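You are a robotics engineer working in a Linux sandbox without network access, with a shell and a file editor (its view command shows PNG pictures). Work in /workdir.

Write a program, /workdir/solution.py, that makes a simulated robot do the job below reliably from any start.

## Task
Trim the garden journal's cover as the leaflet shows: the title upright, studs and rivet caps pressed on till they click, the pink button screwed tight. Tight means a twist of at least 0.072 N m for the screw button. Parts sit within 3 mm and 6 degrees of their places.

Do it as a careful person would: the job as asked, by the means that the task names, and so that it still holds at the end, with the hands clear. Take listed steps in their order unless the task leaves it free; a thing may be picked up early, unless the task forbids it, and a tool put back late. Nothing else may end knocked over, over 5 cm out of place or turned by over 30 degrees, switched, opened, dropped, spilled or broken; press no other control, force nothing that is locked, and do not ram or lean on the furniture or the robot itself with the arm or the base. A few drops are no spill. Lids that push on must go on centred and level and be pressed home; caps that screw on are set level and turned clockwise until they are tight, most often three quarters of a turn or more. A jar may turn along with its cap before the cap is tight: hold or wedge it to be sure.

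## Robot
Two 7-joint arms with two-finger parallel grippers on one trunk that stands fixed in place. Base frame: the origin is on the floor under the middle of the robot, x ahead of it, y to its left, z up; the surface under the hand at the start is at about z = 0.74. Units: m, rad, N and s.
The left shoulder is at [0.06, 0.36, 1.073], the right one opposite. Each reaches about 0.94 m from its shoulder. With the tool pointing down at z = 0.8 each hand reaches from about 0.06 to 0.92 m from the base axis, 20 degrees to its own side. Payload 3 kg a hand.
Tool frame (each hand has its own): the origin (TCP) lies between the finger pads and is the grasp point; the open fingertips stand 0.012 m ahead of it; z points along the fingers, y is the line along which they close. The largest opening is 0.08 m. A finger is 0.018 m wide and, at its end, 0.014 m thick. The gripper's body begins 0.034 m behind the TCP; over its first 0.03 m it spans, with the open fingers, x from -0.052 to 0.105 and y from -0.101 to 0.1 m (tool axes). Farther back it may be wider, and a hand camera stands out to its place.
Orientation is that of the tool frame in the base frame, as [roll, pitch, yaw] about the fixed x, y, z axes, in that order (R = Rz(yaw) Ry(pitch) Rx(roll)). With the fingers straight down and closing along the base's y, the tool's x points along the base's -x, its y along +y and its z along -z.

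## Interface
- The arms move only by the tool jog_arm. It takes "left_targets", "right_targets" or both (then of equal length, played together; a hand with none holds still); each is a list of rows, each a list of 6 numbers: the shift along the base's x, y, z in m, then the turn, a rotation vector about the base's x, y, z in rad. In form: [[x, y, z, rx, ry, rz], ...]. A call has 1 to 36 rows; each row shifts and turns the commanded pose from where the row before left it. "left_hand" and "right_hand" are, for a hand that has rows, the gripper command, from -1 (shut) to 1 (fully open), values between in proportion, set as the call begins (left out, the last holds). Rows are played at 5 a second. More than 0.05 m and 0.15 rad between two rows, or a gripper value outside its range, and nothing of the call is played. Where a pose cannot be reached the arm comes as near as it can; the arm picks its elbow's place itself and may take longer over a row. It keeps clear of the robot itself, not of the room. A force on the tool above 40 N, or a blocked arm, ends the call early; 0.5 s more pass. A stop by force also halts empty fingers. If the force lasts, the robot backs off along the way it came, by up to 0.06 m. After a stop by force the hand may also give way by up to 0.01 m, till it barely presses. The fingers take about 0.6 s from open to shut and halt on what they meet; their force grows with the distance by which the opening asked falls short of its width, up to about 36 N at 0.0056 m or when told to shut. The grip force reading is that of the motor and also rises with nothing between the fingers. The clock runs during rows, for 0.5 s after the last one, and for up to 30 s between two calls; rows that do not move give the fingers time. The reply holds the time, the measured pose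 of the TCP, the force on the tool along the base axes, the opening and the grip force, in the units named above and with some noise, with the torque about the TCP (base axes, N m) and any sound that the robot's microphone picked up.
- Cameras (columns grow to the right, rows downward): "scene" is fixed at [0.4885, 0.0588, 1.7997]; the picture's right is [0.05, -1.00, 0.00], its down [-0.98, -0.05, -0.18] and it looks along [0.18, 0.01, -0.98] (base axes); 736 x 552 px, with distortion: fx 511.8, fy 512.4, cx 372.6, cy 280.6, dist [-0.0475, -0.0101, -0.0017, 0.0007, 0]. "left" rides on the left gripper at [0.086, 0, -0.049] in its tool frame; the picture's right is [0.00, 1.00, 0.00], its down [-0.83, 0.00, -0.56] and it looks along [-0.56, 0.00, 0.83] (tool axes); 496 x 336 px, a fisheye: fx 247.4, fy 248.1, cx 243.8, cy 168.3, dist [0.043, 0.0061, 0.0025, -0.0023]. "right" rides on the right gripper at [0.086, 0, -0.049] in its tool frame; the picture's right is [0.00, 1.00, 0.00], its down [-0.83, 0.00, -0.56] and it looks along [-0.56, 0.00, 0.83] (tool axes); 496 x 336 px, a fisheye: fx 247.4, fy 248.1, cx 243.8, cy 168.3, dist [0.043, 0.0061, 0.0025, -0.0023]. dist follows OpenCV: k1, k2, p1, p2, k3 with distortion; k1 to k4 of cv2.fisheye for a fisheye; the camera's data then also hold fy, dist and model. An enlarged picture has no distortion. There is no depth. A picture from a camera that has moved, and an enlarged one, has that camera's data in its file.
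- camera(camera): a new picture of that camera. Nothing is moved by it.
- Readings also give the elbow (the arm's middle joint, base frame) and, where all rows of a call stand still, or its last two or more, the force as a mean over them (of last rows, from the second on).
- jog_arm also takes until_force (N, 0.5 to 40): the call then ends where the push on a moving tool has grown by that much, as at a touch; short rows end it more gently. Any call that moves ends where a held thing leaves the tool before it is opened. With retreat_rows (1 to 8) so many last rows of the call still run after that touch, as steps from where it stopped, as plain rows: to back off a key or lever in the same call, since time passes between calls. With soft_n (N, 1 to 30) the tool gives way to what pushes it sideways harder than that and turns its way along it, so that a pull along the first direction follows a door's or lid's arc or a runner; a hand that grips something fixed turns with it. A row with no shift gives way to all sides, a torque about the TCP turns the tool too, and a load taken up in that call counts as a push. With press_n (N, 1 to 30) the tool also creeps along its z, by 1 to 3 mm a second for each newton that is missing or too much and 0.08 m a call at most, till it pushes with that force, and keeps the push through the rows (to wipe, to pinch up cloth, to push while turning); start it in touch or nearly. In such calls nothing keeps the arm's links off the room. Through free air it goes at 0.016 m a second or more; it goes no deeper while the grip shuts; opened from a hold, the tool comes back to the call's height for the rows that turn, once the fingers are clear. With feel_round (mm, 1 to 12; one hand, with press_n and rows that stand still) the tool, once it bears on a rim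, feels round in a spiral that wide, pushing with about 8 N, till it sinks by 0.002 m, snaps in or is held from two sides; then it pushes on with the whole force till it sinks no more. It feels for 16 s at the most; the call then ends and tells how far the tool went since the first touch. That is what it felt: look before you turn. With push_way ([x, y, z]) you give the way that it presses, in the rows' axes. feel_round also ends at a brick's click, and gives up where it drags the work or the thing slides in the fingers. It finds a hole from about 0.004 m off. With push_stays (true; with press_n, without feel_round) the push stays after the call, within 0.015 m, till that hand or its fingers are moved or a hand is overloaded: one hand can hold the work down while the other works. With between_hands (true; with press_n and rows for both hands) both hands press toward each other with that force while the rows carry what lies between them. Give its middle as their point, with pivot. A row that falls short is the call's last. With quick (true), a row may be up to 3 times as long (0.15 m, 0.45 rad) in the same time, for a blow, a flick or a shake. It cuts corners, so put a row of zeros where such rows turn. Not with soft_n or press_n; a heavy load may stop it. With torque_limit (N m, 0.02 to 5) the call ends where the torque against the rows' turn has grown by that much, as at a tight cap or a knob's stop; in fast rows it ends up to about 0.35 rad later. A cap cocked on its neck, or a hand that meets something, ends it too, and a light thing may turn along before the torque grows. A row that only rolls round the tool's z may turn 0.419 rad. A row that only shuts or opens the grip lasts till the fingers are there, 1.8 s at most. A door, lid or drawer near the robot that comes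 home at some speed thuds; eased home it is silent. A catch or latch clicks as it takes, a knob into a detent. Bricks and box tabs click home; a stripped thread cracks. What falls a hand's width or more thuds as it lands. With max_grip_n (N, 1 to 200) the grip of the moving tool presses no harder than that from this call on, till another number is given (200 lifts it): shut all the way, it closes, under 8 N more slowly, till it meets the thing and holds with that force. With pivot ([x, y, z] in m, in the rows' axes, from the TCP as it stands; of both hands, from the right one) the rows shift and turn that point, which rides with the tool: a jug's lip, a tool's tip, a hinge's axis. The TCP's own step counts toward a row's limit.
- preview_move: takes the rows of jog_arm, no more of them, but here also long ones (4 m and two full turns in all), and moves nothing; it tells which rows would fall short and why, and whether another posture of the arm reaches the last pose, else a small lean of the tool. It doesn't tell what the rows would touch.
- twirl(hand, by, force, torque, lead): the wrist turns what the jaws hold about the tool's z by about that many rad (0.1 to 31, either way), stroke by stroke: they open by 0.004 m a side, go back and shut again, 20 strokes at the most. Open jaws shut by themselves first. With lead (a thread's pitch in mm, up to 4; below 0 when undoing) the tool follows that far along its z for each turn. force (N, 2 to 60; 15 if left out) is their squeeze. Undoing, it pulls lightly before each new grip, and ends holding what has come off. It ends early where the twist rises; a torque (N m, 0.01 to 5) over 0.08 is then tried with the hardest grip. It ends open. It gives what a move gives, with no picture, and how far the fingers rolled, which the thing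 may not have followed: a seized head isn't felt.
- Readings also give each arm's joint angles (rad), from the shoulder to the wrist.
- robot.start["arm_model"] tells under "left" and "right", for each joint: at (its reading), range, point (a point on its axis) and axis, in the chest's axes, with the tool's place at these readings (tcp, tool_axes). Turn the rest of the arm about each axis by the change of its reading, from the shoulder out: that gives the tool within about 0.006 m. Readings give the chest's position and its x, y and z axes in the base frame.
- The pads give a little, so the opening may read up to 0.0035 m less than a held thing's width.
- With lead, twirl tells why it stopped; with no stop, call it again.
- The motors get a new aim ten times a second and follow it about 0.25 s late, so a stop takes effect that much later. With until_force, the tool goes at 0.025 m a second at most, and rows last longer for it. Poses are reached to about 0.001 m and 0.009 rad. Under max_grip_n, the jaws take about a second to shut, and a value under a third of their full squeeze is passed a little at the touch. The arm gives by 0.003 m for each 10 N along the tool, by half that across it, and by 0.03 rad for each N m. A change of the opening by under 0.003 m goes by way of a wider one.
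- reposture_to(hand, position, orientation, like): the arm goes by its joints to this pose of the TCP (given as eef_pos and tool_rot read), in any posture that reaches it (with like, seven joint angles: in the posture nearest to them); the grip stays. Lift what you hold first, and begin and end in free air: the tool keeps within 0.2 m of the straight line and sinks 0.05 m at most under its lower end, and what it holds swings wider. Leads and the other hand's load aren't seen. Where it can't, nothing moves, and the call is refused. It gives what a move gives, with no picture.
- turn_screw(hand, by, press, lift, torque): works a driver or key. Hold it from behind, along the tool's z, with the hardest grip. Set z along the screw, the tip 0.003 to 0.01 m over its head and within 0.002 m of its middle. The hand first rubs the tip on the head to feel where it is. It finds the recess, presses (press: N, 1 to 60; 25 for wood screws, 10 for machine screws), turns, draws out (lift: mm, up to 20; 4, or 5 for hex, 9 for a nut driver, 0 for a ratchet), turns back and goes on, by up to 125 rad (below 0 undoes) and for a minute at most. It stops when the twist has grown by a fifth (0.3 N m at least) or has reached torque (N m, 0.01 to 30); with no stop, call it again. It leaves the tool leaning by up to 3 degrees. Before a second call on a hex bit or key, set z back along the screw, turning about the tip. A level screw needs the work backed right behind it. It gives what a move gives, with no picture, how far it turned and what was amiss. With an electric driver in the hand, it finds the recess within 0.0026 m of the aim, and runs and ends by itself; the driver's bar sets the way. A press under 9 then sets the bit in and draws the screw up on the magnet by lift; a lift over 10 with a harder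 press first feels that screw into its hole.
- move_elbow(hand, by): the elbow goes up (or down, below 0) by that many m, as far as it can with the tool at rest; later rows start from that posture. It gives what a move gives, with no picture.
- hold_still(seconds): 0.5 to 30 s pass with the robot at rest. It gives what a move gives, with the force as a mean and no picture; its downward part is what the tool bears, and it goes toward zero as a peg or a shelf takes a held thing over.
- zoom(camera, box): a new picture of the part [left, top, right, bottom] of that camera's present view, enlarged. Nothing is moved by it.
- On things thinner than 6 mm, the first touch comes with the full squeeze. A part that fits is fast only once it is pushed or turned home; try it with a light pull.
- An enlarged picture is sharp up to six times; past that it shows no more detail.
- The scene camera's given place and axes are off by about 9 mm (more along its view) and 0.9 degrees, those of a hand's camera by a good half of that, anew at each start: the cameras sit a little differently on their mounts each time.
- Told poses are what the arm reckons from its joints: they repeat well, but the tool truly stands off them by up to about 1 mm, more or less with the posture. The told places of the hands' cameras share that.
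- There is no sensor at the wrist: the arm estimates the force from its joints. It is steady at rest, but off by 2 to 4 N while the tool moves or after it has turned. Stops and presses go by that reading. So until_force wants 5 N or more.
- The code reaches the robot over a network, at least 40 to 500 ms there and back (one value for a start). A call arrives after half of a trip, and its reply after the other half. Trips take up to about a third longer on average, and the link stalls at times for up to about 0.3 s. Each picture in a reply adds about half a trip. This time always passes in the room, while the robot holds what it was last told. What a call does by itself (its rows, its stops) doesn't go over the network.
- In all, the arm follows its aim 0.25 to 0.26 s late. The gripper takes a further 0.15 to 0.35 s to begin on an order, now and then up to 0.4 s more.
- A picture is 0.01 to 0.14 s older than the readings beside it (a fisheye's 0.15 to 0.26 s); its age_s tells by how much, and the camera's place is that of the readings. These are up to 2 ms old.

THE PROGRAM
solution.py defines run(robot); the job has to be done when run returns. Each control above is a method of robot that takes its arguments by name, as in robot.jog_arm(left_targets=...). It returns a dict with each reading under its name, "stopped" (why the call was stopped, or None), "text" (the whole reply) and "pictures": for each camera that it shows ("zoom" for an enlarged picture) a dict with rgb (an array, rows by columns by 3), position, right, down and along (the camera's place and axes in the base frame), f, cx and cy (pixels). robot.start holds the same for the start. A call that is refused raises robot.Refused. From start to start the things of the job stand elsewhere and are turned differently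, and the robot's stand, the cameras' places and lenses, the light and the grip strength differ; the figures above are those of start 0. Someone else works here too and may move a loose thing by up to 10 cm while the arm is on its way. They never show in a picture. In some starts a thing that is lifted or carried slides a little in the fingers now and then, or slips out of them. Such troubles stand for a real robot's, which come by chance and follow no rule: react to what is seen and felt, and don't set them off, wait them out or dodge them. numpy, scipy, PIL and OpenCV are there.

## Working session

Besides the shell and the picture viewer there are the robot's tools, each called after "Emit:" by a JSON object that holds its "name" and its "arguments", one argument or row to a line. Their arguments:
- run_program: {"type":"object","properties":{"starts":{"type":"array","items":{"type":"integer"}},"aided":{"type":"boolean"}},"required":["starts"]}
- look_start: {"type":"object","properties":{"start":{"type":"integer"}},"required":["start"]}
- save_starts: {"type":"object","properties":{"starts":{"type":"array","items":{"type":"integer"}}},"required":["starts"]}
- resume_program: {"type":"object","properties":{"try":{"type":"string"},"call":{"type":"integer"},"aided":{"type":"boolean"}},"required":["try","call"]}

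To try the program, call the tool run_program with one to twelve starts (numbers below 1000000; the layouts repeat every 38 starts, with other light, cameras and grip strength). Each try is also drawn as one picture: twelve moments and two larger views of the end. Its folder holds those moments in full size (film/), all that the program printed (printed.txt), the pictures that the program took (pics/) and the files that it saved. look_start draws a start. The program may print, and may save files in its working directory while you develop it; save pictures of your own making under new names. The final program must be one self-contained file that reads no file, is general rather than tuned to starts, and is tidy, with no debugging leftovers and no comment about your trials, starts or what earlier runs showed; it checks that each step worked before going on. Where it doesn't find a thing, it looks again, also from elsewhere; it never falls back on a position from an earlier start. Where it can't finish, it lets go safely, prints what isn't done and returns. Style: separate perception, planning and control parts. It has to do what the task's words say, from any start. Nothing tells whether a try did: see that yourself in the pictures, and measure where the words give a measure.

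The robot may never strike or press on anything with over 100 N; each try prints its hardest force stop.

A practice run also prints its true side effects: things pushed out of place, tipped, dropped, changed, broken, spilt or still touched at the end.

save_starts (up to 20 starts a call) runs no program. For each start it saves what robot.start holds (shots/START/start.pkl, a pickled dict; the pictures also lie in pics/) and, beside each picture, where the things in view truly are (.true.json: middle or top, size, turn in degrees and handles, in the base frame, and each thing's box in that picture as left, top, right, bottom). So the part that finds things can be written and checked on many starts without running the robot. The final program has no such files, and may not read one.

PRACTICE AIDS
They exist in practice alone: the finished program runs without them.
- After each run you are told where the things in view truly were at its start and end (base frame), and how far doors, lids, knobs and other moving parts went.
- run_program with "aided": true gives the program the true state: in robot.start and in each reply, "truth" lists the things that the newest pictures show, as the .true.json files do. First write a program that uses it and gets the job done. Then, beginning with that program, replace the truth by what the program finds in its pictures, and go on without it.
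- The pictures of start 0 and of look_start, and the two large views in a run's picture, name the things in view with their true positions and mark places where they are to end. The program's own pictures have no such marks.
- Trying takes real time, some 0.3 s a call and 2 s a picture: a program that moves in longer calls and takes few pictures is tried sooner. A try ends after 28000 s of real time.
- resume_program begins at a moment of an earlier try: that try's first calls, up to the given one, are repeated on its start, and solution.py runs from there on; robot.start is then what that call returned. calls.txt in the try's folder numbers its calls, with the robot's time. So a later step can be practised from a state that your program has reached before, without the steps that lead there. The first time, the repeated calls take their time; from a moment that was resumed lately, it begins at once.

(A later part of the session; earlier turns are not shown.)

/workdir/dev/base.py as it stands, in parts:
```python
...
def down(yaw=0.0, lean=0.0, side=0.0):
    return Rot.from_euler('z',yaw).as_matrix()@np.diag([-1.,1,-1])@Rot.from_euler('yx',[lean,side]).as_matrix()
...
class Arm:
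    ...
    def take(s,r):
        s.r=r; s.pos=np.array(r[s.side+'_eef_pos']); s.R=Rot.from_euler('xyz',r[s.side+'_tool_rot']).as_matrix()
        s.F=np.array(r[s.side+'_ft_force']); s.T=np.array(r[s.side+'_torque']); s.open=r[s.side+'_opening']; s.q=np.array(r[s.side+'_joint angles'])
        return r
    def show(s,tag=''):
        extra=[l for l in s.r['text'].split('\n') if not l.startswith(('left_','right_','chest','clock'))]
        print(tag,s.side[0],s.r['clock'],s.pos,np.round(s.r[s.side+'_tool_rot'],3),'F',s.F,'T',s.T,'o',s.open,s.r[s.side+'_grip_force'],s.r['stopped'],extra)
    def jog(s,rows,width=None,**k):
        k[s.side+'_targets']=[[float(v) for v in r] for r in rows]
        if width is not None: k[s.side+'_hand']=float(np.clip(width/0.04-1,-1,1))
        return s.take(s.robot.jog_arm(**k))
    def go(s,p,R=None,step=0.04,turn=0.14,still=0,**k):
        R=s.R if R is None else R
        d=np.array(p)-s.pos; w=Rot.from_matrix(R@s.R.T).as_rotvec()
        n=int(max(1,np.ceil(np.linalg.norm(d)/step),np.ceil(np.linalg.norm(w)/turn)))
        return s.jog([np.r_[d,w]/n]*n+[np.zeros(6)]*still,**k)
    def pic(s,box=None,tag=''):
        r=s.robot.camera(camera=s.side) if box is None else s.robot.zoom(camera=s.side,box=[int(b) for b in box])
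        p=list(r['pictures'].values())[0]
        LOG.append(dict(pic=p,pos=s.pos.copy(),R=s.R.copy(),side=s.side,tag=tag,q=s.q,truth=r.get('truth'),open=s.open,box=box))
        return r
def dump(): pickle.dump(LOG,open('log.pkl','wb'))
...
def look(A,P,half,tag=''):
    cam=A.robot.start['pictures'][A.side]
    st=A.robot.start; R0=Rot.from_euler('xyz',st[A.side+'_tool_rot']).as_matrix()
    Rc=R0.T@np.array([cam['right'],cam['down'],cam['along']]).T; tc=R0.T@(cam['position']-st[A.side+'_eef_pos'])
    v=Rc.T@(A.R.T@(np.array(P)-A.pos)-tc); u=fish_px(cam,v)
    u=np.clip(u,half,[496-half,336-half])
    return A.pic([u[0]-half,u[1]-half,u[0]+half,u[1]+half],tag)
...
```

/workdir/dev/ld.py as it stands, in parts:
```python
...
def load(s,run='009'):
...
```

```bash
cd /workdir && cat src/20_view.py src/22_journal.py
```

```text
# ======================================================================================
# Perception
# ======================================================================================

def sample(image, pixels):
    """The image's values at sub-pixel places; 0 outside it."""
    places = np.nan_to_num(pixels).reshape(-1, 2).astype(np.float32)
    padded = np.concatenate([places, np.zeros((-len(places) % 512 or 512, 2), np.float32)])
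    values = cv2.remap(image, padded.reshape(-1, 512, 2), None, cv2.INTER_LINEAR)
    return values.reshape(len(padded), -1)[:len(places)].reshape(pixels.shape[:-1] + image.shape[2:])


def blur(image, sigma):
    return cv2.GaussianBlur(image, (0, 0), sigma)


def tones_of(rgb):
    """Logarithmic lightness, red against green, and yellow against blue."""
    red, green, blue = np.moveaxis(np.log(rgb.astype(np.float32) + 8), -1, 0)
    return np.stack([(red + green + blue) / 3, red - green, (red + green) / 2 - blue], axis=-1)


class Camera:
    """A hand's camera: its lens, its place on the tool and how the table looks to it."""

    def __init__(self, picture, tool):
        self.lens = picture
        axes = Rotation.from_matrix(np.c_[picture["right"], picture["down"], picture["along"]]).as_matrix()
        self.given_mount = self.mount = tool.inverse() @ Pose(np.array(picture["position"]), axes)
        self.table_tones = np.zeros(3, np.float32)

    def box_round(self, point, half):
        """The square of the fisheye picture round a point of the tool frame, for an enlargement."""
        ray = self.mount.inward(point)
        angle = np.arctan2(np.hypot(*ray[:2]), ray[2])
        bent = angle * (1 + sum(k * angle ** (2 * i + 2) for i, k in enumerate(self.lens["dist"])))
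        middle = unit(ray[:2]) * bent * [self.lens["f"], self.lens["fy"]] + [self.lens["cx"], self.lens["cy"]]
        size = np.array(self.lens["rgb"].shape[1::-1])
        half = min(int(half * self.lens["f"]), size.min() // 2)
        middle = np.clip(middle, half, size - half).astype(int)
        return [int(v) for v in (*(middle - half), *(middle + half))]


class View:
    """An enlarged picture of a hand's camera, with the tool's pose and opening at that time."""

    def __init__(self, picture, camera, tool, opening):
        self.rgb = picture["rgb"]
        self.focal = picture["f"]
        self.centre = np.array([picture["cx"], picture["cy"]])
        self.camera, self.tool, self.opening = camera, tool, opening

    @property
    def pose(self):
        return self.tool @ self.camera.mount

    def project(self, points, pose=None):
        local = (pose or self.pose).inward(points)
        return local[..., :2] / np.maximum(local[..., 2:], 5 * MM) * self.focal + self.centre

    def on_plane(self, pixels, z):
        """Where the rays of these pixels meet the level plane at height z."""
        pose = self.pose
        rays = lifted((np.atleast_2d(pixels) - self.centre) / self.focal, 1) @ pose.axes.T
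        return pose.at + rays * (z - pose.at[2]) / np.minimum(rays[:, 2:], -1e-3)

    def scale_at(self, point):
        """Pixels per metre at a point."""
        return self.focal / max(self.pose.inward(point)[2], 0.02)

    @cached_property
    def tones(self):
        return tones_of(self.rgb)

    @property
    def colour(self):
        """The tones relative to the table's, which takes out the camera's colour cast."""
        return blur(self.tones, 0.8) - self.camera.table_tones

    @cached_property
    def clear(self):
        """1 where the picture shows the room, 0 where the hand itself is in the way."""
        hidden = np.zeros(self.rgb.shape[:2], np.uint8)
        body = box_corners((-21, 21), (-102, 102), (-33, -90)) * MM
        for piece in finger_pieces(self.opening) + [body]:
            corners = self.project(piece, self.camera.mount)
            cv2.fillConvexPoly(hidden, cv2.convexHull(np.round(corners).astype(np.int32)), 1)
        hidden[[0, -1]] = hidden[:, [0, -1]] = 1
        margin = 2 * int(1.5 + self.focal / 250) + 1
        return 1 - cv2.dilate(hidden, np.ones((margin, margin), np.uint8)).astype(np.float32)

    def shows(self, points):
        return sample(self.clear, self.project(points)) > 0.99

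    def slopes(self, sigma):
        """How the tones change to the right and downward, scaled to the height of a step."""
        smooth = blur(self.tones * np.float32([0.7, 1.6, 1.2]), sigma) * np.float32(2.5 * np.hypot(sigma, 1.0))
        return [cv2.Sobel(smooth, cv2.CV_32F, dx, 1 - dx, scale=1 / 8) for dx in (1, 0)]

    def trace(self, points, directions, pose=None):
        """The pixels of points on edges, and the edges' normals in the picture."""
        pixels = self.project(points, pose)
        along = unit(self.project(points + 0.1 * MM * directions, pose) - pixels)
        return pixels, along[..., ::-1] * [1, -1]


def edge_strength(slopes, pixels, normals):
    """The step in tone across an edge, less any step along it."""
    right, down = (sample(slope, pixels) for slope in slopes)
    nx, ny = normals[..., :1].astype(np.float32), normals[..., 1:].astype(np.float32)
    across = np.linalg.norm(right * nx + down * ny, axis=-1)
    return np.maximum(across - np.linalg.norm(down * nx - right * ny, axis=-1), 0)


def nearest_edges(slopes, pixels, normals, reach):
    """For each pixel, how far along its normal the likeliest edge lies, and that edge's strength."""
    offsets = np.linspace(-reach, reach, 2 * int(min(2 * reach, 20)) + 1)
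    strength = edge_strength(slopes, pixels[:, None] + offsets[:, None] * normals[:, None], normals[:, None])
    before, here, after = strength[:, :-2], strength[:, 1:-1], strength[:, 2:]
    peaks = np.where((here > before) & (here >= after), here, 0)
    best = np.argmax(np.sqrt(peaks) * np.exp(-(offsets[1:-1] / reach) ** 2), axis=1)
    before, here, after, peak = (v[np.arange(len(best)), best] for v in (before, here, after, peaks))
    fraction = np.clip(0.5 * (after - before) / np.maximum(2 * here - before - after, 1e-6), -0.5, 0.5)
    return offsets[best + 1] + fraction * (offsets[1] - offsets[0]), peak


# ---------------------------------------------------------------- fitting a shape's edges

FAINT_EDGE = 0.05


@dataclass
class Fit:
    pose: Pose
    support: float      # the share of the edges in view that lie on an edge of the picture
    in_view: float      # the share of the edges that are in view


def world_edges(view, shape, pose):
    points, directions = shape.edges(pose.inward(view.pose.at))
    return pose.outward(points), directions @ pose.axes.T


def edge_scores(view, shape, poses, shifts, blur_by):
    """How well each pose, moved by each shift, lays the shape's edges on those of the picture."""
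    slopes = view.slopes(max(0.8, blur_by * view.scale_at(poses[0].at + shifts.mean(axis=0))))
    scores = []
    for pose in poses:
        points, directions = world_edges(view, shape, pose.moved(shifts.mean(axis=0)))
        some = slice(None, None, max(1, len(points) // 60))
        _, normals = view.trace(points[some], directions[some])
        pixels = view.project(points[some] + (shifts - shifts.mean(axis=0))[:, None])
        strength, clear = edge_strength(slopes, pixels, normals), sample(view.clear, pixels)
        scores.append(np.sum(clear * strength / (strength + 0.15), axis=1)
                      / np.maximum(clear.sum(axis=1), 0.25 * clear.shape[1]))
    return np.array(scores)


def grid(reach, step, first=(1, 0, 0), second=(0, 1, 0)):
    """Shifts on a square grid in the plane of two directions."""
    ticks = np.arange(-round(reach / step), round(reach / step) + 1) * step
    return np.array([a * np.array(first) + b * np.array(second) for a in ticks for b in ticks])


def best_start(view, shape, poses, shifts, blur_by):
    scores = edge_scores(view, shape, poses, shifts, blur_by)
    which, shift = np.unravel_index(scores.argmax(), scores.shape)
    return poses[which].moved(shifts[shift])


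def fit_edges(views, shape, start, freedom, reach=1.5 * MM, expected=None, axes=np.eye(3)):
    """Refine a shape's pose on the edges of one or more views.

    `freedom` holds the standard deviations of three shifts and three turns along `axes`,
    from the `expected` pose (the start, unless it is given).
    """
    pose, expected = start, expected or start
    stiffness = 1 / np.maximum(freedom, 1e-6) ** 2
    nudges = np.kron(np.diag([0.1 * MM, 0.002]), axes.T)
    for window, rounds in ((reach, 3), (max(reach / 2.5, 0.5 * MM), 3), (0.4 * MM, 2)):
        scales = [view.scale_at(pose.at) for view in views]
        slopes = [view.slopes(max(0.8, 0.25 * window * scale)) for view, scale in zip(views, scales)]
        for _ in range(rounds):
            drift = np.r_[(pose.at - expected.at) @ axes, turn_between(expected.axes, pose.axes) @ axes]
            normal, pull = np.diag(stiffness), -stiffness * drift
            on_edge, shown = [], []
            for view, scale, slope in zip(views, scales, slopes):
                points, directions = world_edges(view, shape, pose)
                pixels, normals = view.trace(points, directions)
                span = max(2.0, window * scale)
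                gaps, strength = nearest_edges(slope, pixels, normals, span)
                clear = sample(view.clear, pixels) > 0.99
                found = clear & (sample(view.clear, pixels + gaps[:, None] * normals) > 0.5) & (strength > FAINT_EDGE)
                weights = found * strength / (strength + 0.15) / ((0.35 * span) ** 2 + gaps ** 2) / 4
                local = pose.inward(points)
                rates = np.stack([np.sum((view.project(pose.moved(n[:3], n[3:]).outward(local)) - pixels) * normals,
                                         axis=1) / np.linalg.norm(n) for n in nudges], axis=1)
                normal = normal + rates.T @ (weights[:, None] * rates)
                pull = pull + rates.T @ (weights * gaps)
                on_edge.extend(found & (np.abs(gaps) < max(1.0, 0.25 * MM * scale)))
                shown.extend(clear)
            step = np.linalg.solve(normal, pull)
            pose = pose.moved(axes @ step[:3], axes @ step[3:])
    return Fit(pose, sum(on_edge) / max(sum(shown), 8), float(np.mean(shown)))


# ---------------------------------------------------------------- the journal and the calibration

def finger_seams(opening):
    """Points and directions (tool frame) on the sharp borders of the dark finger pads."""
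    lines = [((9, 9.3, -4.5), (9, 9.3, 7)), ((8, 8.0, -5.1), (-8, 8.0, -5.1)),
             ((-9, 1, -5.0), (-9, 7, -5.0)), ((8, 1, 10.75), (8, 8, 10.75))]
    points = np.concatenate([np.linspace(a, b, 10) for a, b in lines]) * MM + [0, opening / 2, 0]
    directions = np.repeat([unit(np.subtract(b, a)) for a, b in lines], 10, axis=0)
    return np.r_[points, points * [1, -1, 1]], np.r_[directions, directions * [1, -1, 1]]


def mount_on_fingers(view):
    """Find the fingers in a view. Returns a function: how far (px) a camera mount puts them off."""
    points, directions = finger_seams(view.opening)
    given = view.camera.given_mount
    _, normals = view.trace(points, directions, given)
    shifts = np.concatenate([grid(15 * MM, 1 * MM, given.axes[:, 0], given.axes[:, 1]) + depth * unit(given.at)
                             for depth in np.arange(-18, 19, 2) * MM])
    strength = edge_strength(view.slopes(3.0), view.project(points[::2] + shifts[:, None], given), normals[::2])
    mount = given.moved(-shifts[np.mean(strength / (strength + 0.3), axis=1).argmax()])
    for sigma, reach in ((2.0, 8), (1.0, 4), (1.0, 3)):
        pixels, normals = view.trace(points, directions, mount)
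        gaps, strength = nearest_edges(view.slopes(sigma), pixels, normals, reach)

        def misfit(trial, seen=pixels + gaps[:, None] * normals, normals=normals, found=strength > FAINT_EDGE):
            return np.sum((view.project(points, trial) - seen) * normals, axis=1)[found]

        step = least_squares(lambda x: np.r_[misfit(mount.moved(x[:3], x[3:])), x[3:] / (0.5 * DEG)],
                             np.zeros(6), loss="soft_l1", x_scale=MM).x
        mount = mount.moved(step[:3], step[3:])
    return misfit if np.sum(np.abs(misfit(mount)) < 1.5) > 0.6 * len(points) else None


def green_mask(view):
    colour = view.colour
    return (colour[..., 2] > 0.3) & (colour[..., 1] < 0.05) & (view.clear > 0)


def brass_marks(view, journal):
    """The middles and areas of the small brass-coloured patches on the cover."""
    scale = view.scale_at(journal.at)
    brass = blur(0.75 * view.tones[..., 1] + 0.5 * view.tones[..., 2], max(0.6, 0.15 * MM * scale))
    green = green_mask(view)
    if green.sum() < 500:
        return np.zeros((0, 2)), np.zeros(0)
    brass -= np.median(brass[green])
    patches = ndimage.binary_fill_holes(brass > 0.22) & ~ndimage.binary_opening(green & (brass < 0.15), iterations=3)
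    labels, count = ndimage.label(patches)
    inner = ndimage.binary_erosion(patches)
    weights = np.where(inner, 1, np.clip((brass - 0.1) / 0.3, 0, 1))
    labels = ndimage.grey_dilation(labels, size=3)
    numbers = np.arange(1, count + 1)
    middles = np.array(ndimage.center_of_mass(weights, labels, numbers)).reshape(-1, 2)[:, ::-1]
    return middles, np.array(ndimage.sum(weights, labels, numbers))


def post_image(view, journal, name):
    """The middle and the area of a bare post's silhouette."""
    corners = view.project(journal.outward(POST_SHAPES[name].corners + post_foot(name)))
    moments = cv2.moments(cv2.convexHull(corners.astype(np.float32)))
    area = max(moments["m00"], 1e-6)
    return np.array([moments["m10"], moments["m01"]]) / area, area


def post_middle(name):
    return post_foot(name) + UP * POST_SHAPES[name].height / 2


def match_posts(view, journal, names, reach):
    """The pixels at which the named bare posts' middles are seen, if within `reach` of their places."""
    marks, areas = brass_marks(view, journal)
    scale = view.scale_at(journal.at)
    offers = {}
    for name in names:
        middle, area = post_image(view, journal, name)
        alike = (areas > 0.6 * area) & (areas < 1.9 * area) & (np.linalg.norm(marks - middle, axis=1) < reach * scale)
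        if alike.any() and view.shows(journal.outward(POST_SHAPES[name].corners[::6] + post_foot(name))).all():
            offers[name] = marks[alike] - middle
    best = {}
    for common in [offset for offsets in offers.values() for offset in offsets]:
        nearest = {name: offsets[np.linalg.norm(offsets - common, axis=1).argmin()] for name, offsets in offers.items()}
        agreeing = {name: offset for name, offset in nearest.items()
                    if np.linalg.norm(offset - common) < 0.3 * reach * scale}
        if len(agreeing) > len(best):
            best = agreeing
    return {name: view.project(journal.outward(post_middle(name))) + offset for name, offset in best.items()}


def post_misfit(view, journal, seen, camera_pose=None):
    places = journal.outward(np.reshape([post_middle(name) for name in seen], (-1, 3)))
    return (view.project(places, camera_pose) - np.reshape(list(seen.values()), (-1, 2))).ravel()


def find_journal(views, table):
    """The journal's rough pose, from the view that shows most of its green cover and red spine."""
    best, least_error = None, 30 * MM
    for view in views:
        labels, count = ndimage.label(ndimage.binary_opening(green_mask(view), iterations=2))
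        if not count:
            continue
        cover = labels == 1 + np.bincount(labels.ravel())[1:].argmax()
        places = view.on_plane(np.argwhere(cover)[:, ::-1], table + COVER_HEIGHT)
        middle, size, angle = cv2.minAreaRect(places[:, :2].astype(np.float32))
        error = abs(max(size) - COVER_SIZE[0]) + abs(min(size) - (COVER_SIZE[1] - 10 * MM))
        if error < least_error:
            yaw = (angle + (0 if size[0] > size[1] else 90)) * DEG
            both = [Pose.level([*middle, table + COVER_HEIGHT], yaw + half) for half in (0, np.pi)]
            spine = box_corners(range(-80, 81, 20), (74, 76, 78), (0,)) * MM
            redness = [np.median(sample(view.colour, view.project(pose.outward(spine)))[:, 1]) for pose in both]
            best, least_error = both[int(np.argmax(redness))] @ Pose.level([-COVER_MIDDLE[0], MM, 0]), error
    return best


def refine_journal(view, journal, names, reach, freedom):
    """Move the journal's pose onto the posts in one view; `freedom` is for x, y, z and yaw."""
    seen = match_posts(view, journal, names, reach)
    noise = max(0.3, 0.08 * MM * view.scale_at(journal.at))

    def residuals(x):
        return np.r_[post_misfit(view, journal.moved(x[:3], x[3] * UP), seen) / noise, x / freedom]

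    x = least_squares(residuals, np.zeros(4), loss="soft_l1", f_scale=2, x_scale=MM).x
    return journal.moved(x[:3], x[3] * UP), list(seen)


def calibrate(finger_view, journal_views, journal):
    """Set the camera's true mount and return the journal's pose as this arm reckons it, or None."""
    camera = finger_view.camera
    finger_misfit = mount_on_fingers(finger_view)
    if finger_misfit is None:
        return None
    given = camera.given_mount
    camera.mount = given.moved(least_squares(lambda x: finger_misfit(given.moved(x)), np.zeros(3), x_scale=MM).x)
    middle = Pose.level([COVER_MIDDLE[0], -MM, 0])
    guesses = [journal, journal @ middle @ Pose.level(np.zeros(3), np.pi) @ middle.inverse()]
    loose = np.array([10 * MM, 10 * MM, 5 * MM, 3 * DEG])
    journal, _ = max((refine_journal(view, guess, POSTS, 15 * MM, loose) for guess in guesses for view in journal_views),
                     key=lambda result: len(result[1]))
    seen = [match_posts(view, journal, POSTS, 7 * MM) for view in journal_views]
    if sum(len(posts) >= 6 for posts in seen) < 2:
        return None

    def post_residuals(x):
        mount, placed = given.moved(x[:3], x[3:6]), journal.moved(x[6:9], x[9] * UP)
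        return np.concatenate([post_misfit(view, placed, posts, view.tool.moved(slack) @ mount)
                               for view, posts, slack in zip(journal_views, seen, x[10:].reshape(-1, 3))])

    def residuals(x):
        return np.r_[finger_misfit(given.moved(x[:3], x[3:6])) / 1.5, post_residuals(x) / 0.25,
                     x[3:6] / DEG, x[10:] / (0.3 * MM)]

    x = least_squares(residuals, np.zeros(10 + 3 * len(seen)), loss="soft_l1", x_scale=MM).x
    if np.median(np.abs(post_residuals(x))) > 0.5:
        return None
    camera.mount = given.moved(x[:3], x[3:6])
    return journal.moved(x[6:9], x[9] * UP)
```

```bash
cd /workdir && cat dev/base.py dev/ld.py dev/e6.py dev/t1.py dev/mont.py
```

```text
import pickle, time, numpy as np, cv2
from scipy.spatial.transform import Rotation as Rot
def down(yaw=0.0, lean=0.0, side=0.0):
    return Rot.from_euler('z',yaw).as_matrix()@np.diag([-1.,1,-1])@Rot.from_euler('yx',[lean,side]).as_matrix()
LOG=[]
class Arm:
    def __init__(s,robot,side):
        s.robot=robot; s.side=side; s.take(robot.start)
    def take(s,r):
        s.r=r; s.pos=np.array(r[s.side+'_eef_pos']); s.R=Rot.from_euler('xyz',r[s.side+'_tool_rot']).as_matrix()
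        s.F=np.array(r[s.side+'_ft_force']); s.T=np.array(r[s.side+'_torque']); s.open=r[s.side+'_opening']; s.q=np.array(r[s.side+'_joint angles'])
        return r
    def show(s,tag=''):
        extra=[l for l in s.r['text'].split('\n') if not l.startswith(('left_','right_','chest','clock'))]
        print(tag,s.side[0],s.r['clock'],s.pos,np.round(s.r[s.side+'_tool_rot'],3),'F',s.F,'T',s.T,'o',s.open,s.r[s.side+'_grip_force'],s.r['stopped'],extra)
    def jog(s,rows,width=None,**k):
        k[s.side+'_targets']=[[float(v) for v in r] for r in rows]
        if width is not None: k[s.side+'_hand']=float(np.clip(width/0.04-1,-1,1))
        return s.take(s.robot.jog_arm(**k))
    def go(s,p,R=None,step=0.04,turn=0.14,still=0,**k):
        R=s.R if R is None else R
        d=np.array(p)-s.pos; w=Rot.from_matrix(R@s.R.T).as_rotvec()
        n=int(max(1,np.ceil(np.linalg.norm(d)/step),np.ceil(np.linalg.norm(w)/turn)))
        return s.jog([np.r_[d,w]/n]*n+[np.zeros(6)]*still,**k)
    def pic(s,box=None,tag=''):
        r=s.robot.camera(camera=s.side) if box is None else s.robot.zoom(camera=s.side,box=[int(b) for b in box])
        p=list(r['pictures'].values())[0]
        LOG.append(dict(pic=p,pos=s.pos.copy(),R=s.R.copy(),side=s.side,tag=tag,q=s.q,truth=r.get('truth'),open=s.open,box=box))
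        return r
def dump(): pickle.dump(LOG,open('log.pkl','wb'))
def fish_px(cam,v):
    v=np.asarray(v,float); r=np.hypot(v[0],v[1]); th=np.arctan2(r,v[2]); k=cam['dist']
    td=th*(1+k[0]*th**2+k[1]*th**4+k[2]*th**6+k[3]*th**8)
    return np.array([cam['cx']+cam['f']*td*v[0]/max(r,1e-9),cam['cy']+cam['fy']*td*v[1]/max(r,1e-9)])
def look(A,P,half,tag=''):
    cam=A.robot.start['pictures'][A.side]
    st=A.robot.start; R0=Rot.from_euler('xyz',st[A.side+'_tool_rot']).as_matrix()
    Rc=R0.T@np.array([cam['right'],cam['down'],cam['along']]).T; tc=R0.T@(cam['position']-st[A.side+'_eef_pos'])
    v=Rc.T@(A.R.T@(np.array(P)-A.pos)-tc); u=fish_px(cam,v)
    u=np.clip(u,half,[496-half,336-half])
    return A.pic([u[0]-half,u[1]-half,u[0]+half,u[1]+half],tag)
def aim(A,P,dist,yaw,lean,side=0,**k):
    R=down(yaw,lean,side); 
    A.go(np.array(P)-R@(np.array([0.086,0,-0.049])+dist*np.array([-0.56,0,0.83])),R,**k)
import sys,pickle,time
sys.path.insert(0,'/workdir/dev')
from sol import *
import sol
from mont import mont
np.set_printoptions(precision=2,suppress=True,linewidth=190)
STARTS=(1,3,6,11,13,15,17,18)
def load(s,run='009'):
    st=pickle.load(open(f'/workdir/shots/{s}/start.pkl','rb')); L=pickle.load(open(f'/workdir/runs/{run}_start{s}/log.pkl','rb'))
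    cams={k:Camera(st['pictures'][k],Pose(np.array(st[k+'_eef_pos']),Rotation.from_euler('xyz',st[k+'_tool_rot']).as_matrix())) for k in('left','right')}
    V=[]
    for l in L:
        v=View(l['pic'],cams[l['side']],Pose(l['pos'],l['R']),l['open']); v.l=l; v.side=l['side']; v.tag=l['tag']; V.append(v)
    for k in cams: cams[k].table_tones=np.median(np.concatenate([v.tones[v.clear>0] for v in V if v.tag=='S' and v.side==k]),axis=0)
    T={(t['name'],*t['centre']):t for l in L for t in l['truth']}
    return cams,V,list(T.values())
K={k.name:k for k in (CARD,FRAME,KEY,ROSETTE,BEZEL,CAP,STUD,BUTTON)}
def tpose(t):
    p=Pose.level([*t['centre'][:2],t['foot_top_z'][0]],t['yaw']*DEG)
    return p@Pose.level([-25.4*MM,0,0]) if 'key' in t['name'] else p
def draw(v,items,im=None,col=(0,255,0)):
    im=v.rgb.copy() if im is None else im
    for shape,pose in items:
        for u in v.project(world_edges(v,shape,pose)[0]): cv2.circle(im,tuple((np.clip(u,-999,999)*16).astype(int).tolist()),10,col,-1,16,4)
    return im
def reach(A,p,R):
    S=np.array([0.06,0.36 if A.side=='left' else -0.36,1.073]); d=np.array(p)-0.207*R[:,2]-S; a=d@R[:,2]
    return np.hypot(a,np.linalg.norm(d-a*R[:,2])-0.088)
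def az(A,P): return np.arctan2(P[1]-(0.36 if A.side=='left' else -0.36),P[0]-0.06)
def clamp(A,p,R):
    p=np.array(p,float); a=az(A,p)
    while reach(A,p,R)>0.708 or p[0]>0.82: p[:2]-=0.002*np.array([np.cos(a),np.sin(a)])
    return p
def aim2(A,P,dist,yaw,lean,side=0,**k):
    R=down(yaw,lean,side); A.go(clamp(A,np.array(P)-R@(np.array([0.086,0,-0.049])+dist*np.array([-0.56,0,0.83])),R),R,still=2,**k)
def run(robot):
    L=Arm(robot,'left');R=Arm(robot,'right')
    T={(t['name'],*t['centre']):t for t in robot.start['truth']}
    R.go([0.5,-0.3,1.03],down(0,0.4))
    for A,s in ((L,1),(R,-1)):
        y=0.27 if s==1 else -0.17
        for x in (0.58,0.76):
            A.go(clamp(A,[x,y,1.03],down(0,0.4)),down(0,0.4),still=2,width=0.08)
            r=A.pic([80,0,416,336],'S')
        A.go([0.5,0.3*s,0.95],down(0,0.4),still=2,width=0.03)
        look(A,A.pos+A.R@[0.005,0,0.003],85,'F')
    J=[t for t in T.values() if 'journal' in t['name']][0]['centre']; J=[J[0],J[1],0.785]
    for A,s in ((L,1),(R,-1)):
        a=az(A,J)
        for yaw,lean,d,side in ((0,0.1,.22,0),(1.2*s,0,.2,0),(0,-0.3,.22,0.2),(-1.2*s,0,.2,0),(-2.4*s,0.3,.2,0)):
            aim2(A,J,d,a+yaw,lean,side,width=0.08)
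            look(A,J,125,'J')
        aim2(A,J,.2,a,0)
        T={(t['name'],*t['centre']):t for l in LOG for t in l['truth']}
        for t in T.values():
            P=np.array(t['centre'])
            if t['name'].split()[-1] in ('journal','board','rest','leaflet') or (P[1]>0)!=(s==1): continue
            yaw=az(A,P)
            if t['name'].split()[-1] in ('card','frame','charm'): yaw=np.radians(t['yaw'])+(0 if s==1 else np.pi)
            elif P[0]>0.78: yaw-=s*1.6
            A.go(clamp(A,[P[0],P[1],0.83],down(yaw)),down(yaw),still=2); look(A,P,95,t['name']); LOG[-1]['thing']=t
        A.go([0.5,0.35*s,0.95],down(0))
    dump()
from ld import *
D={}
for s in STARTS:
    cams,V,T=load(s); J=find_journal([v for v in V if v.tag=='S'],0.74); t=[t for t in T if 'journal' in t['name']][0]['centre']
    for k in cams:
        t0=time.time(); F=[v for v in V if v.tag=='F' and v.side==k][0]; JV=[v for v in V if v.tag=='J' and v.side==k]
        j=calibrate(F,JV,J)
        if j is None: print(s,k,'fail',J.at,J.yaw); continue
        c=cams[k]; seen=[match_posts(v,j,POSTS,5*MM) for v in JV]
        print(s,k[0],(J.at-t)*1e3,round(J.yaw/DEG,1),'|',(j.at-t)*1e3,round(j.yaw/DEG,2),'mount',(c.mount.at-c.given_mount.at)*1e3,turn_between(c.given_mount.axes,c.mount.axes)/DEG,[len(x) for x in seen],np.array([np.std(post_misfit(v,j,x)) for v,x in zip(JV,seen)]),round(time.time()-t0,1))
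        D[s,k]=(c.mount,j,seen)
pickle.dump(D,open('dev/cal.pkl','wb'))
import sys
from PIL import Image, ImageDraw
def mont(files,out,cols=2,scale=1.0,label=True):
    ims=[Image.open(f).convert('RGB') if isinstance(f,str) else Image.fromarray(f) for f in files]
    ims=[i.resize((int(i.width*scale),int(i.height*scale)),Image.LANCZOS) for i in ims]
    w=max(i.width for i in ims);h=max(i.height for i in ims)
    rows=(len(ims)+cols-1)//cols
    M=Image.new('RGB',(w*cols,h*rows))
    d=ImageDraw.Draw(M)
    for k,i in enumerate(ims):
        M.paste(i,((k%cols)*w,(k//cols)*h))
        if label and isinstance(files[k],str): d.text(((k%cols)*w+3,(k//cols)*h+3),files[k][-34:],fill=(255,255,0))
    M.save(out)
if __name__=='__main__':
    mont(sys.argv[4:],sys.argv[1],int(sys.argv[2]),float(sys.argv[3]))
```

View /workdir/start0/pics/000_scene.png

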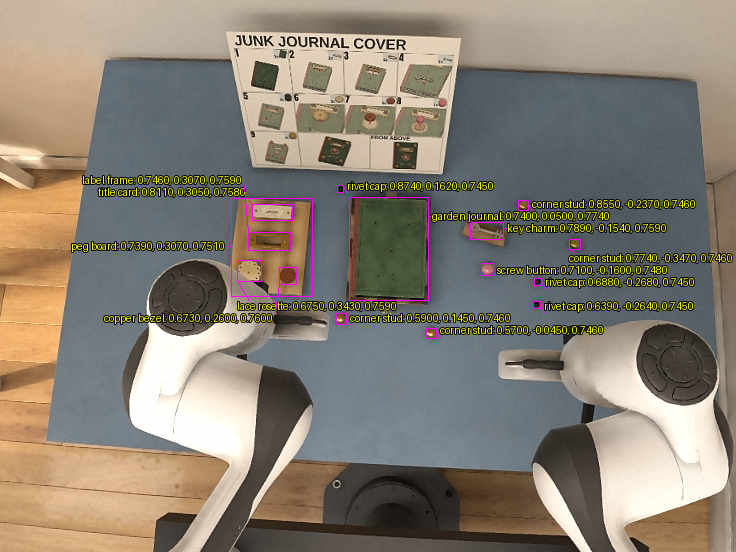

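```bash
cd /workdir && cat dev/t3.py; python3 - <<'E'
import json,glob
for s in range(20):
    T={}
    for f in glob.glob(f'shots/{s}/pics/*.true.json'):
        d=json.load(open(f))
        d=d if isinstance(d,list) else d.get('things',d)
        for t in d: T[(t['name'],*t['centre'])]=t
    print(s,' '.join(f"{t['name'].split()[-1][:4]}({t['centre'][0]:.2f},{t['centre'][1]:.2f})" for t in sorted(T.values(),key=lambda t:t['name'])))
print(list(T.values())[0])
E
```

```text
from ld import *
from scipy.optimize import minimize
D=pickle.load(open('dev/cal.pkl','rb')); VV={}; FV=[]
for s in STARTS:
    cams,V,T=load(s)
    for k in cams: cams[k].mount=D[s,k][0].moved(np.array([.38,0,-.48])*MM)
    for v in V: VV.setdefault(v.tag,[]).append(v)
obs=[]
for F in VV['F']:
    pts,dirs=finger_seams(F.opening); px,n=F.trace(pts,dirs,F.camera.mount.moved(-np.array([.38,0,-.48])*MM)); g,st=nearest_edges(F.slopes(1),px,n,5); obs.append((F,px+g[:,None]*n,n))
def seams(x,o):
    lines=[((9,x[0],-4.5),(9,x[1],7)),((8,x[2],-5.2),(-8,x[3],-5.2)),((-9,1,x[4]),(-9,7,x[5])),((8,1,x[6]),(8,8,x[7]))]
    p=np.concatenate([np.linspace(a,b,10) for a,b in lines])*MM+[0,o/2,0]; return np.r_[p,p*[1,-1,1]]
r=least_squares(lambda x:np.concatenate([np.sum((F.project(seams(x,F.opening),F.camera.mount)-u)*n,1) for F,u,n in obs]),[9.3,9.3,8,8,-5,-5,10.7,10.7],loss='soft_l1');print(r.x,np.median(abs(r.fun)))
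def knob(x): return Knob([(x[0]-x[5],0),(x[0],x[5]),(x[0],x[1]),(.87*x[0],x[2]),(.55*x[0],x[3]),(0,x[4])])
def key(x):
    bow=[(x[0]*np.cos(a),x[0]*np.sin(a)) for a in np.linspace(14*DEG,346*DEG,32)]; w,b=x[1],x[2]
    side=[(x[3],w),(x[3],b),(x[4],b),(x[4],w),(x[5],w),(x[5],b),(x[6],b),(x[6],w),(x[7],w)]
    return Plate(bow+[(a,-c) for a,c in side]+side[::-1],[circle(HOLE)],x[8],[(0,0)])
M={'corner stud':(knob,[10.4,7.5,9.8,11.4,12,.5]),'screw button':(knob,[12,10,13,15.1,16,.5]),'rivet cap':(knob,[6,7.5,9.3,10.5,11,.3]),
'copper bezel':(lambda x:Plate(circle(x[0]),[circle(x[1])],x[2],[(0,0)]),[17,2.6,6]),
'label frame':(lambda x:Plate(rectangle(x[0],x[1]),[circle(x[5],-35),circle(x[5],35),rectangle(x[2],x[3])],x[4],[(0,0)]),[88,32,54,20,4,2.6]),
'title card':(lambda x:Plate(rectangle(x[0],x[1]),[circle(x[3],-35),circle(x[3],35)],x[2],[(0,0)]),[84,28,3,2.6]),
'key charm':(key,[10.5,2.5,9,46,50,53,57,62,5])}
for name,(mk,x) in M.items():
    V=VV[name][::max(1,len(VV[name])//8)]; x=np.array(x,float); x0=x.copy(); P=[tpose(v.l['thing']) for v in V]
    for it,sg in enumerate((2.5,1.5,1.2,1)):
        S=[v.slopes(sg) for v in V]
        Fs=[fit_edges([v],mk(x),p,np.array([3*MM,3*MM,1e-6,1e-6,1e-6,3*DEG if K[name].symmetry else 1e-6])) for v,p in zip(V,P)]; P=[f.pose for f in Fs]
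        def cost(x):
            sh=mk(x); return -np.mean([np.sqrt(edge_strength(s,*v.trace(*world_edges(v,sh,p)))+.01).mean() for v,s,p in zip(V,S,P)])+0.001*np.sum((x-x0)**2)
        for st in (.3,.1):
            for i in range(len(x)): x=min([x+st*d*np.eye(len(x))[i] for d in(0,-2,-1,1,2)],key=cost)
    print(name,x,np.array([f.support for f in Fs]))
0 beze(0.67,0.26) stud(0.85,-0.24) stud(0.57,-0.04) stud(0.59,0.14) stud(0.77,-0.35) jour(0.74,0.05) char(0.79,-0.15) fram(0.75,0.31) rose(0.68,0.34) boar(0.74,0.31) cap(0.64,-0.26) cap(0.69,-0.27) cap(0.87,0.16) butt(0.71,-0.16) card(0.81,0.30)
1 beze(0.53,0.36) stud(0.48,-0.11) stud(0.77,-0.15) stud(0.57,-0.12) stud(0.77,-0.04) jour(0.69,0.15) char(0.66,-0.09) fram(0.61,0.39) rose(0.55,0.44) boar(0.60,0.39) cap(0.73,-0.00) cap(0.82,-0.03) cap(0.49,0.18) butt(0.66,0.02) card(0.67,0.38)
2 rest(0.77,-0.15) beze(0.63,0.32) stud(0.87,-0.18) stud(0.50,0.13) stud(0.54,-0.15) stud(0.53,0.01) jour(0.69,0.10) char(0.77,-0.15) fram(0.71,0.36) rose(0.64,0.41) boar(0.70,0.36) cap(0.84,0.10) cap(0.61,-0.10) cap(0.48,-0.07) butt(0.67,-0.12) card(0.77,0.36)
3 rest(0.76,-0.18) beze(0.72,0.26) stud(0.51,-0.10) stud(0.85,-0.30) stud(0.54,0.05) stud(0.77,-0.10) jour(0.74,0.10) char(0.76,-0.18) fram(0.79,0.31) rose(0.72,0.34) boar(0.78,0.31) cap(0.87,-0.07) cap(0.69,-0.10) cap(0.81,-0.12) butt(0.88,0.04) card(0.85,0.32)
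4 rest(0.71,-0.14) beze(0.54,0.30) stud(0.82,-0.25) stud(0.45,-0.04) stud(0.81,-0.06) stud(0.50,-0.09) jour(0.69,0.10) char(0.71,-0.14) fram(0.63,0.32) rose(0.57,0.38) boar(0.62,0.32) cap(0.77,-0.26) cap(0.67,-0.05) cap(0.63,-0.07) butt(0.49,-0.15) card(0.69,0.29)
5 rest(0.80,-0.17) beze(0.60,0.26) stud(0.63,-0.10) stud(0.47,-0.09) stud(0.67,-0.32) stud(0.82,-0.25) jour(0.74,0.10) char(0.80,-0.17) fram(0.66,0.33) rose(0.58,0.34) boar(0.66,0.32) cap(0.72,-0.26) cap(0.73,-0.09) cap(0.66,-0.03) butt(0.68,-0.07) card(0.73,0.34)
6 rest(0.69,-0.01) beze(0.74,0.37) stud(0.70,-0.11) stud(0.80,0.03) stud(0.50,-0.07) stud(0.81,-0.22) jour(0.74,0.20) char(0.69,-0.01) fram(0.80,0.42) rose(0.72,0.45) boar(0.79,0.42) cap(0.68,0.07) cap(0.70,-0.22) cap(0.64,-0.13) butt(0.60,0.02) card(0.86,0.43)
7 rest(0.77,-0.01) beze(0.66,0.33) stud(0.57,-0.18) stud(0.71,0.26) stud(0.69,-0.12) stud(0.83,-0.06) jour(0.69,0.15) char(0.77,-0.01) fram(0.73,0.37) rose(0.66,0.41) boar(0.72,0.37) cap(0.82,-0.01) cap(0.51,-0.12) cap(0.54,0.10) butt(0.65,-0.08) card(0.80,0.37)
8 rest(0.77,-0.16) beze(0.67,0.23) stud(0.59,-0.13) stud(0.46,-0.31) stud(0.64,-0.20) stud(0.83,-0.16) jour(0.69,0.00) char(0.77,-0.16) fram(0.73,0.29) rose(0.65,0.31) boar(0.72,0.29) cap(0.77,-0.25) cap(0.81,-0.24) cap(0.47,-0.24) butt(0.64,-0.26) card(0.79,0.31)
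9 rest(0.63,-0.12) beze(0.59,0.30) stud(0.62,0.23) stud(0.52,0.10) stud(0.69,-0.03) stud(0.77,-0.02) jour(0.69,0.10) char(0.63,-0.12) fram(0.67,0.34) rose(0.59,0.38) boar(0.66,0.34) cap(0.73,-0.10) cap(0.79,-0.09) cap(0.59,-0.04) butt(0.82,-0.14) card(0.73,0.34)
10 rest(0.64,-0.12) beze(0.69,0.33) stud(0.81,0.02) stud(0.52,-0.04) stud(0.73,0.02) stud(0.57,-0.16) jour(0.69,0.15) char(0.64,-0.12) fram(0.74,0.40) rose(0.66,0.41) boar(0.73,0.39) cap(0.62,-0.20) cap(0.83,-0.08) cap(0.48,-0.23) butt(0.39,-0.14) card(0.80,0.41)
11 rest(0.75,-0.26) beze(0.58,0.16) stud(0.58,-0.32) stud(0.61,-0.18) stud(0.69,-0.16) stud(0.63,-0.12) jour(0.69,0.00) char(0.75,-0.26) fram(0.62,0.24) rose(0.54,0.23) boar(0.61,0.24) cap(0.83,0.04) cap(0.78,-0.12) cap(0.64,-0.35) butt(0.85,-0.36) card(0.67,0.28)
12 rest(0.74,-0.27) beze(0.58,0.18) stud(0.67,-0.17) stud(0.60,-0.32) stud(0.65,-0.43) stud(0.83,-0.07) jour(0.69,0.00) char(0.74,-0.27) fram(0.61,0.26) rose(0.53,0.24) boar(0.60,0.25) cap(0.58,-0.24) cap(0.50,-0.11) cap(0.72,-0.17) butt(0.48,-0.03) card(0.66,0.30)
13 rest(0.70,-0.12) beze(0.60,0.38) stud(0.69,-0.21) stud(0.44,0.05) stud(0.46,0.21) stud(0.58,0.00) jour(0.69,0.15) char(0.70,-0.13) fram(0.66,0.44) rose(0.59,0.46) boar(0.66,0.44) cap(0.55,-0.26) cap(0.69,0.01) cap(0.88,-0.09) butt(0.76,-0.04) card(0.73,0.45)
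14 rest(0.69,-0.02) beze(0.62,0.31) stud(0.48,0.14) stud(0.51,0.04) stud(0.61,-0.03) stud(0.63,-0.18) jour(0.69,0.15) char(0.69,-0.02) fram(0.69,0.36) rose(0.62,0.39) boar(0.69,0.36) cap(0.55,0.06) cap(0.59,-0.27) cap(0.74,-0.13) butt(0.57,-0.08) card(0.76,0.36)
15 rest(0.79,-0.14) beze(0.69,0.27) stud(0.89,-0.04) stud(0.86,-0.17) stud(0.63,-0.32) stud(0.61,-0.05) jour(0.74,0.10) char(0.79,-0.15) fram(0.75,0.33) rose(0.67,0.35) boar(0.74,0.33) cap(0.56,-0.03) cap(0.84,-0.01) cap(0.68,-0.30) butt(0.69,-0.03) card(0.81,0.35)
16 rest(0.75,-0.17) beze(0.53,0.25) stud(0.44,-0.11) stud(0.69,-0.09) stud(0.79,-0.09) stud(0.79,-0.35) jour(0.69,0.05) char(0.75,-0.18) fram(0.61,0.29) rose(0.54,0.33) boar(0.60,0.29) cap(0.68,-0.38) cap(0.49,-0.25) cap(0.49,-0.00) butt(0.55,-0.16) card(0.67,0.29)
17 rest(0.81,-0.17) beze(0.64,0.23) stud(0.88,0.18) stud(0.53,0.08) stud(0.59,-0.25) stud(0.76,-0.32) jour(0.74,0.05) char(0.81,-0.17) fram(0.71,0.28) rose(0.63,0.32) boar(0.70,0.28) cap(0.59,0.10) cap(0.68,-0.22) cap(0.60,-0.16) butt(0.89,-0.19) card(0.77,0.29)
18 rest(0.81,-0.09) beze(0.55,0.23) stud(0.75,-0.21) stud(0.65,-0.16) stud(0.47,-0.14) stud(0.82,-0.27) jour(0.69,0.05) char(0.81,-0.09) fram(0.58,0.31) rose(0.50,0.30) boar(0.58,0.31) cap(0.56,-0.11) cap(0.73,-0.14) cap(0.91,-0.17) butt(0.55,-0.04) card(0.64,0.35)
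19 rest(0.77,-0.06) beze(0.62,0.36) stud(0.54,0.33) stud(0.48,-0.10) stud(0.55,-0.03) stud(0.61,-0.05) jour(0.69,0.10) char(0.77,-0.06) fram(0.71,0.36) rose(0.66,0.43) boar(0.70,0.37) cap(0.65,-0.04) cap(0.52,0.21) cap(0.61,-0.25) butt(0.71,-0.09) card(0.77,0.33)
{'name': 'title card', 'centre': [0.767, 0.333, 0.758], 'size': [0.084, 0.028, 0.003], 'yaw': -118.0, 'tilt': 0, 'foot_top_z': [0.757, 0.76], 'box': [194, 204, 241, 229]}
```

```bash
cd /workdir && cat > dev/e7.py <<'E'
def things(T,name): return [t for t in T.values() if name in t['name']]
def run(robot):
    L=Arm(robot,'left');R=Arm(robot,'right')
    T={(t['name'],*t['centre']):t for t in robot.start['truth']}
    R.go([0.45,-0.4,1.03],down(0,0.4))
    for p in ([0.6,0.27,1.03],[0.6,0.0,1.03]):
        L.go(p,down(0,0.4),still=2); r=L.pic([80,0,416,336],'S'); T.update({(t['name'],*t['centre']):t for t in r['truth']})
    J=np.array(things(T,'journal')[0]['centre']); J=np.array([J[0]-0.0102,J[1]-0.004,0.782])
    A=L
    def tr(name):
        r=look(A,A.pos+A.R@[0,0,0.01],95,name)
        print('   truth',[(t['centre'],t['yaw'],t['tilt'],t['foot_top_z']) for t in r['truth'] if name in t['name'] and np.linalg.norm(np.array(t['centre'])-A.pos)<0.08])
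    def pick(name,P,z0,yaw,w,below,grip=200):
        A.go([A.pos[0],A.pos[1],max(A.pos[2],0.85)])
        A.go([P[0],P[1],0.85],down(yaw),width=min(.08,w+0.016),still=1)
        A.go([P[0],P[1],z0+0.012-below],down(yaw),step=0.02,still=1); A.show('down '+name)
        A.jog([np.zeros(6)]*4,width=0,max_grip_n=grip); A.show('grip')
        tr(name)
        A.go(A.pos+[0,0,0.015],step=0.005); A.show('lift')
        A.go([P[0],P[1],0.85],still=2); tr(name)
    def over(name,P,z,yaw):
        A.go([P[0],P[1],0.85],down(yaw),still=1); A.go([P[0],P[1],z],down(yaw),step=0.02,still=2); A.show('over'); tr(name)
    def release(name,w):
        A.jog([np.zeros(6)]*3,width=min(.08,w+0.008)); A.show('open'); A.go(A.pos+[0,0,0.03],step=0.015,still=2); tr(name)
    for name,w,below,seat,post,h in (('card',.028,.004,0,(.0593,0),.0125),('frame',.032,.004,.003,(.0593,0),.0125),('key',.021,.002,0,(-.053,.024),.01)):
        t=things(T,name)[0]; P=np.array(t['centre']); yaw=np.radians(t['yaw'])
        if name=='key': P[:2]-=0.0254*np.array([np.cos(yaw),np.sin(yaw)])
        pick(name,P,0.757,yaw,w,below)
        Q=J+[*post,0]
        over(name,Q,Q[2]+h+0.003+0.012-below,-np.pi/2)
        A.go([A.pos[0],A.pos[1],Q[2]+0.012+max(0.001,seat-below)],step=0.003,until_force=6,still=2); A.show('seat'); tr(name)
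        release(name,w)
    def near(name): return sorted(things(T,name),key=lambda t:np.hypot(t['centre'][0]-.06,t['centre'][1]-.36))
    t=near('cap')[0]; pick('cap',t['centre'],0.74,0,.012,-0.002); Q=J+[.0593,.035,0]
    over('cap',Q,Q[2]+.0125+.003+.014,0)
    A.go(A.pos-[0,0,0.012],step=0.002,until_force=6,still=2); A.show('touch'); tr('cap')
    for f in (8,14,20,28):
        A.jog([np.zeros(6)]*6,press_n=f); A.show(f'press {f}')
    tr('cap'); A.go(A.pos+[0,0,0.003],step=0.001,until_force=6,still=2); A.show('pull'); release('cap',.012)
    for name,w,below,seat in (('rosette',.054,.003,0),('bezel',.034,.001,.004)):
        t=things(T,name)[0]; pick(name,t['centre'],0.757,0 if name=='x' else -np.pi/2,w,below)
        over(name,J,J[2]+.0175+.003+.012-below,0)
        A.go([A.pos[0],A.pos[1],J[2]+0.012+seat+0.001],step=0.003,until_force=6,still=2); A.show('seat'); release(name,w)
    t=near('button')[0]; pick('button',t['centre'],0.74,0,.024,-0.002)
    over('button',J,J[2]+.0175+.003+.014,0)
    A.go(A.pos-[0,0,0.014],step=0.002,until_force=6,still=2); A.show('touch'); tr('button')
    for k in range(3):
        A.take(robot.twirl(hand='left',by=7,lead=1.0,torque=0.08)); A.show('twirl'); tr('button')
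    release('button',.024)
    for t,post,way in zip(near('stud'),((.0944,.054),(-.074,.054),(-.074,-.054)),range(3)):
        pick('stud',t['centre'],0.74,0,.021,-0.002); Q=J+[*post,0]
        if way==2: Q=Q+[0.002,0.001,0]
        over('stud',Q,Q[2]+.0044+.003+.014,0)
        if way==0:
            for k in range(14): A.jog([[0,0,-.001,0,0,0],[0]*6,[0]*6]); A.show('step')
        elif way==1:
            A.jog([np.zeros(6)]*12,press_n=25); A.show('press')
        else:
            A.jog([np.zeros(6)]*12,press_n=25,feel_round=4); A.show('feel')
        tr('stud'); release('stud',.021)
    A.go([0.6,0.15,0.95],down(0,0.3),still=2); A.pic([80,0,416,336],'S')
    dump()
E
cat dev/base.py dev/e7.py > solution.py
```

```text
(no output)
```

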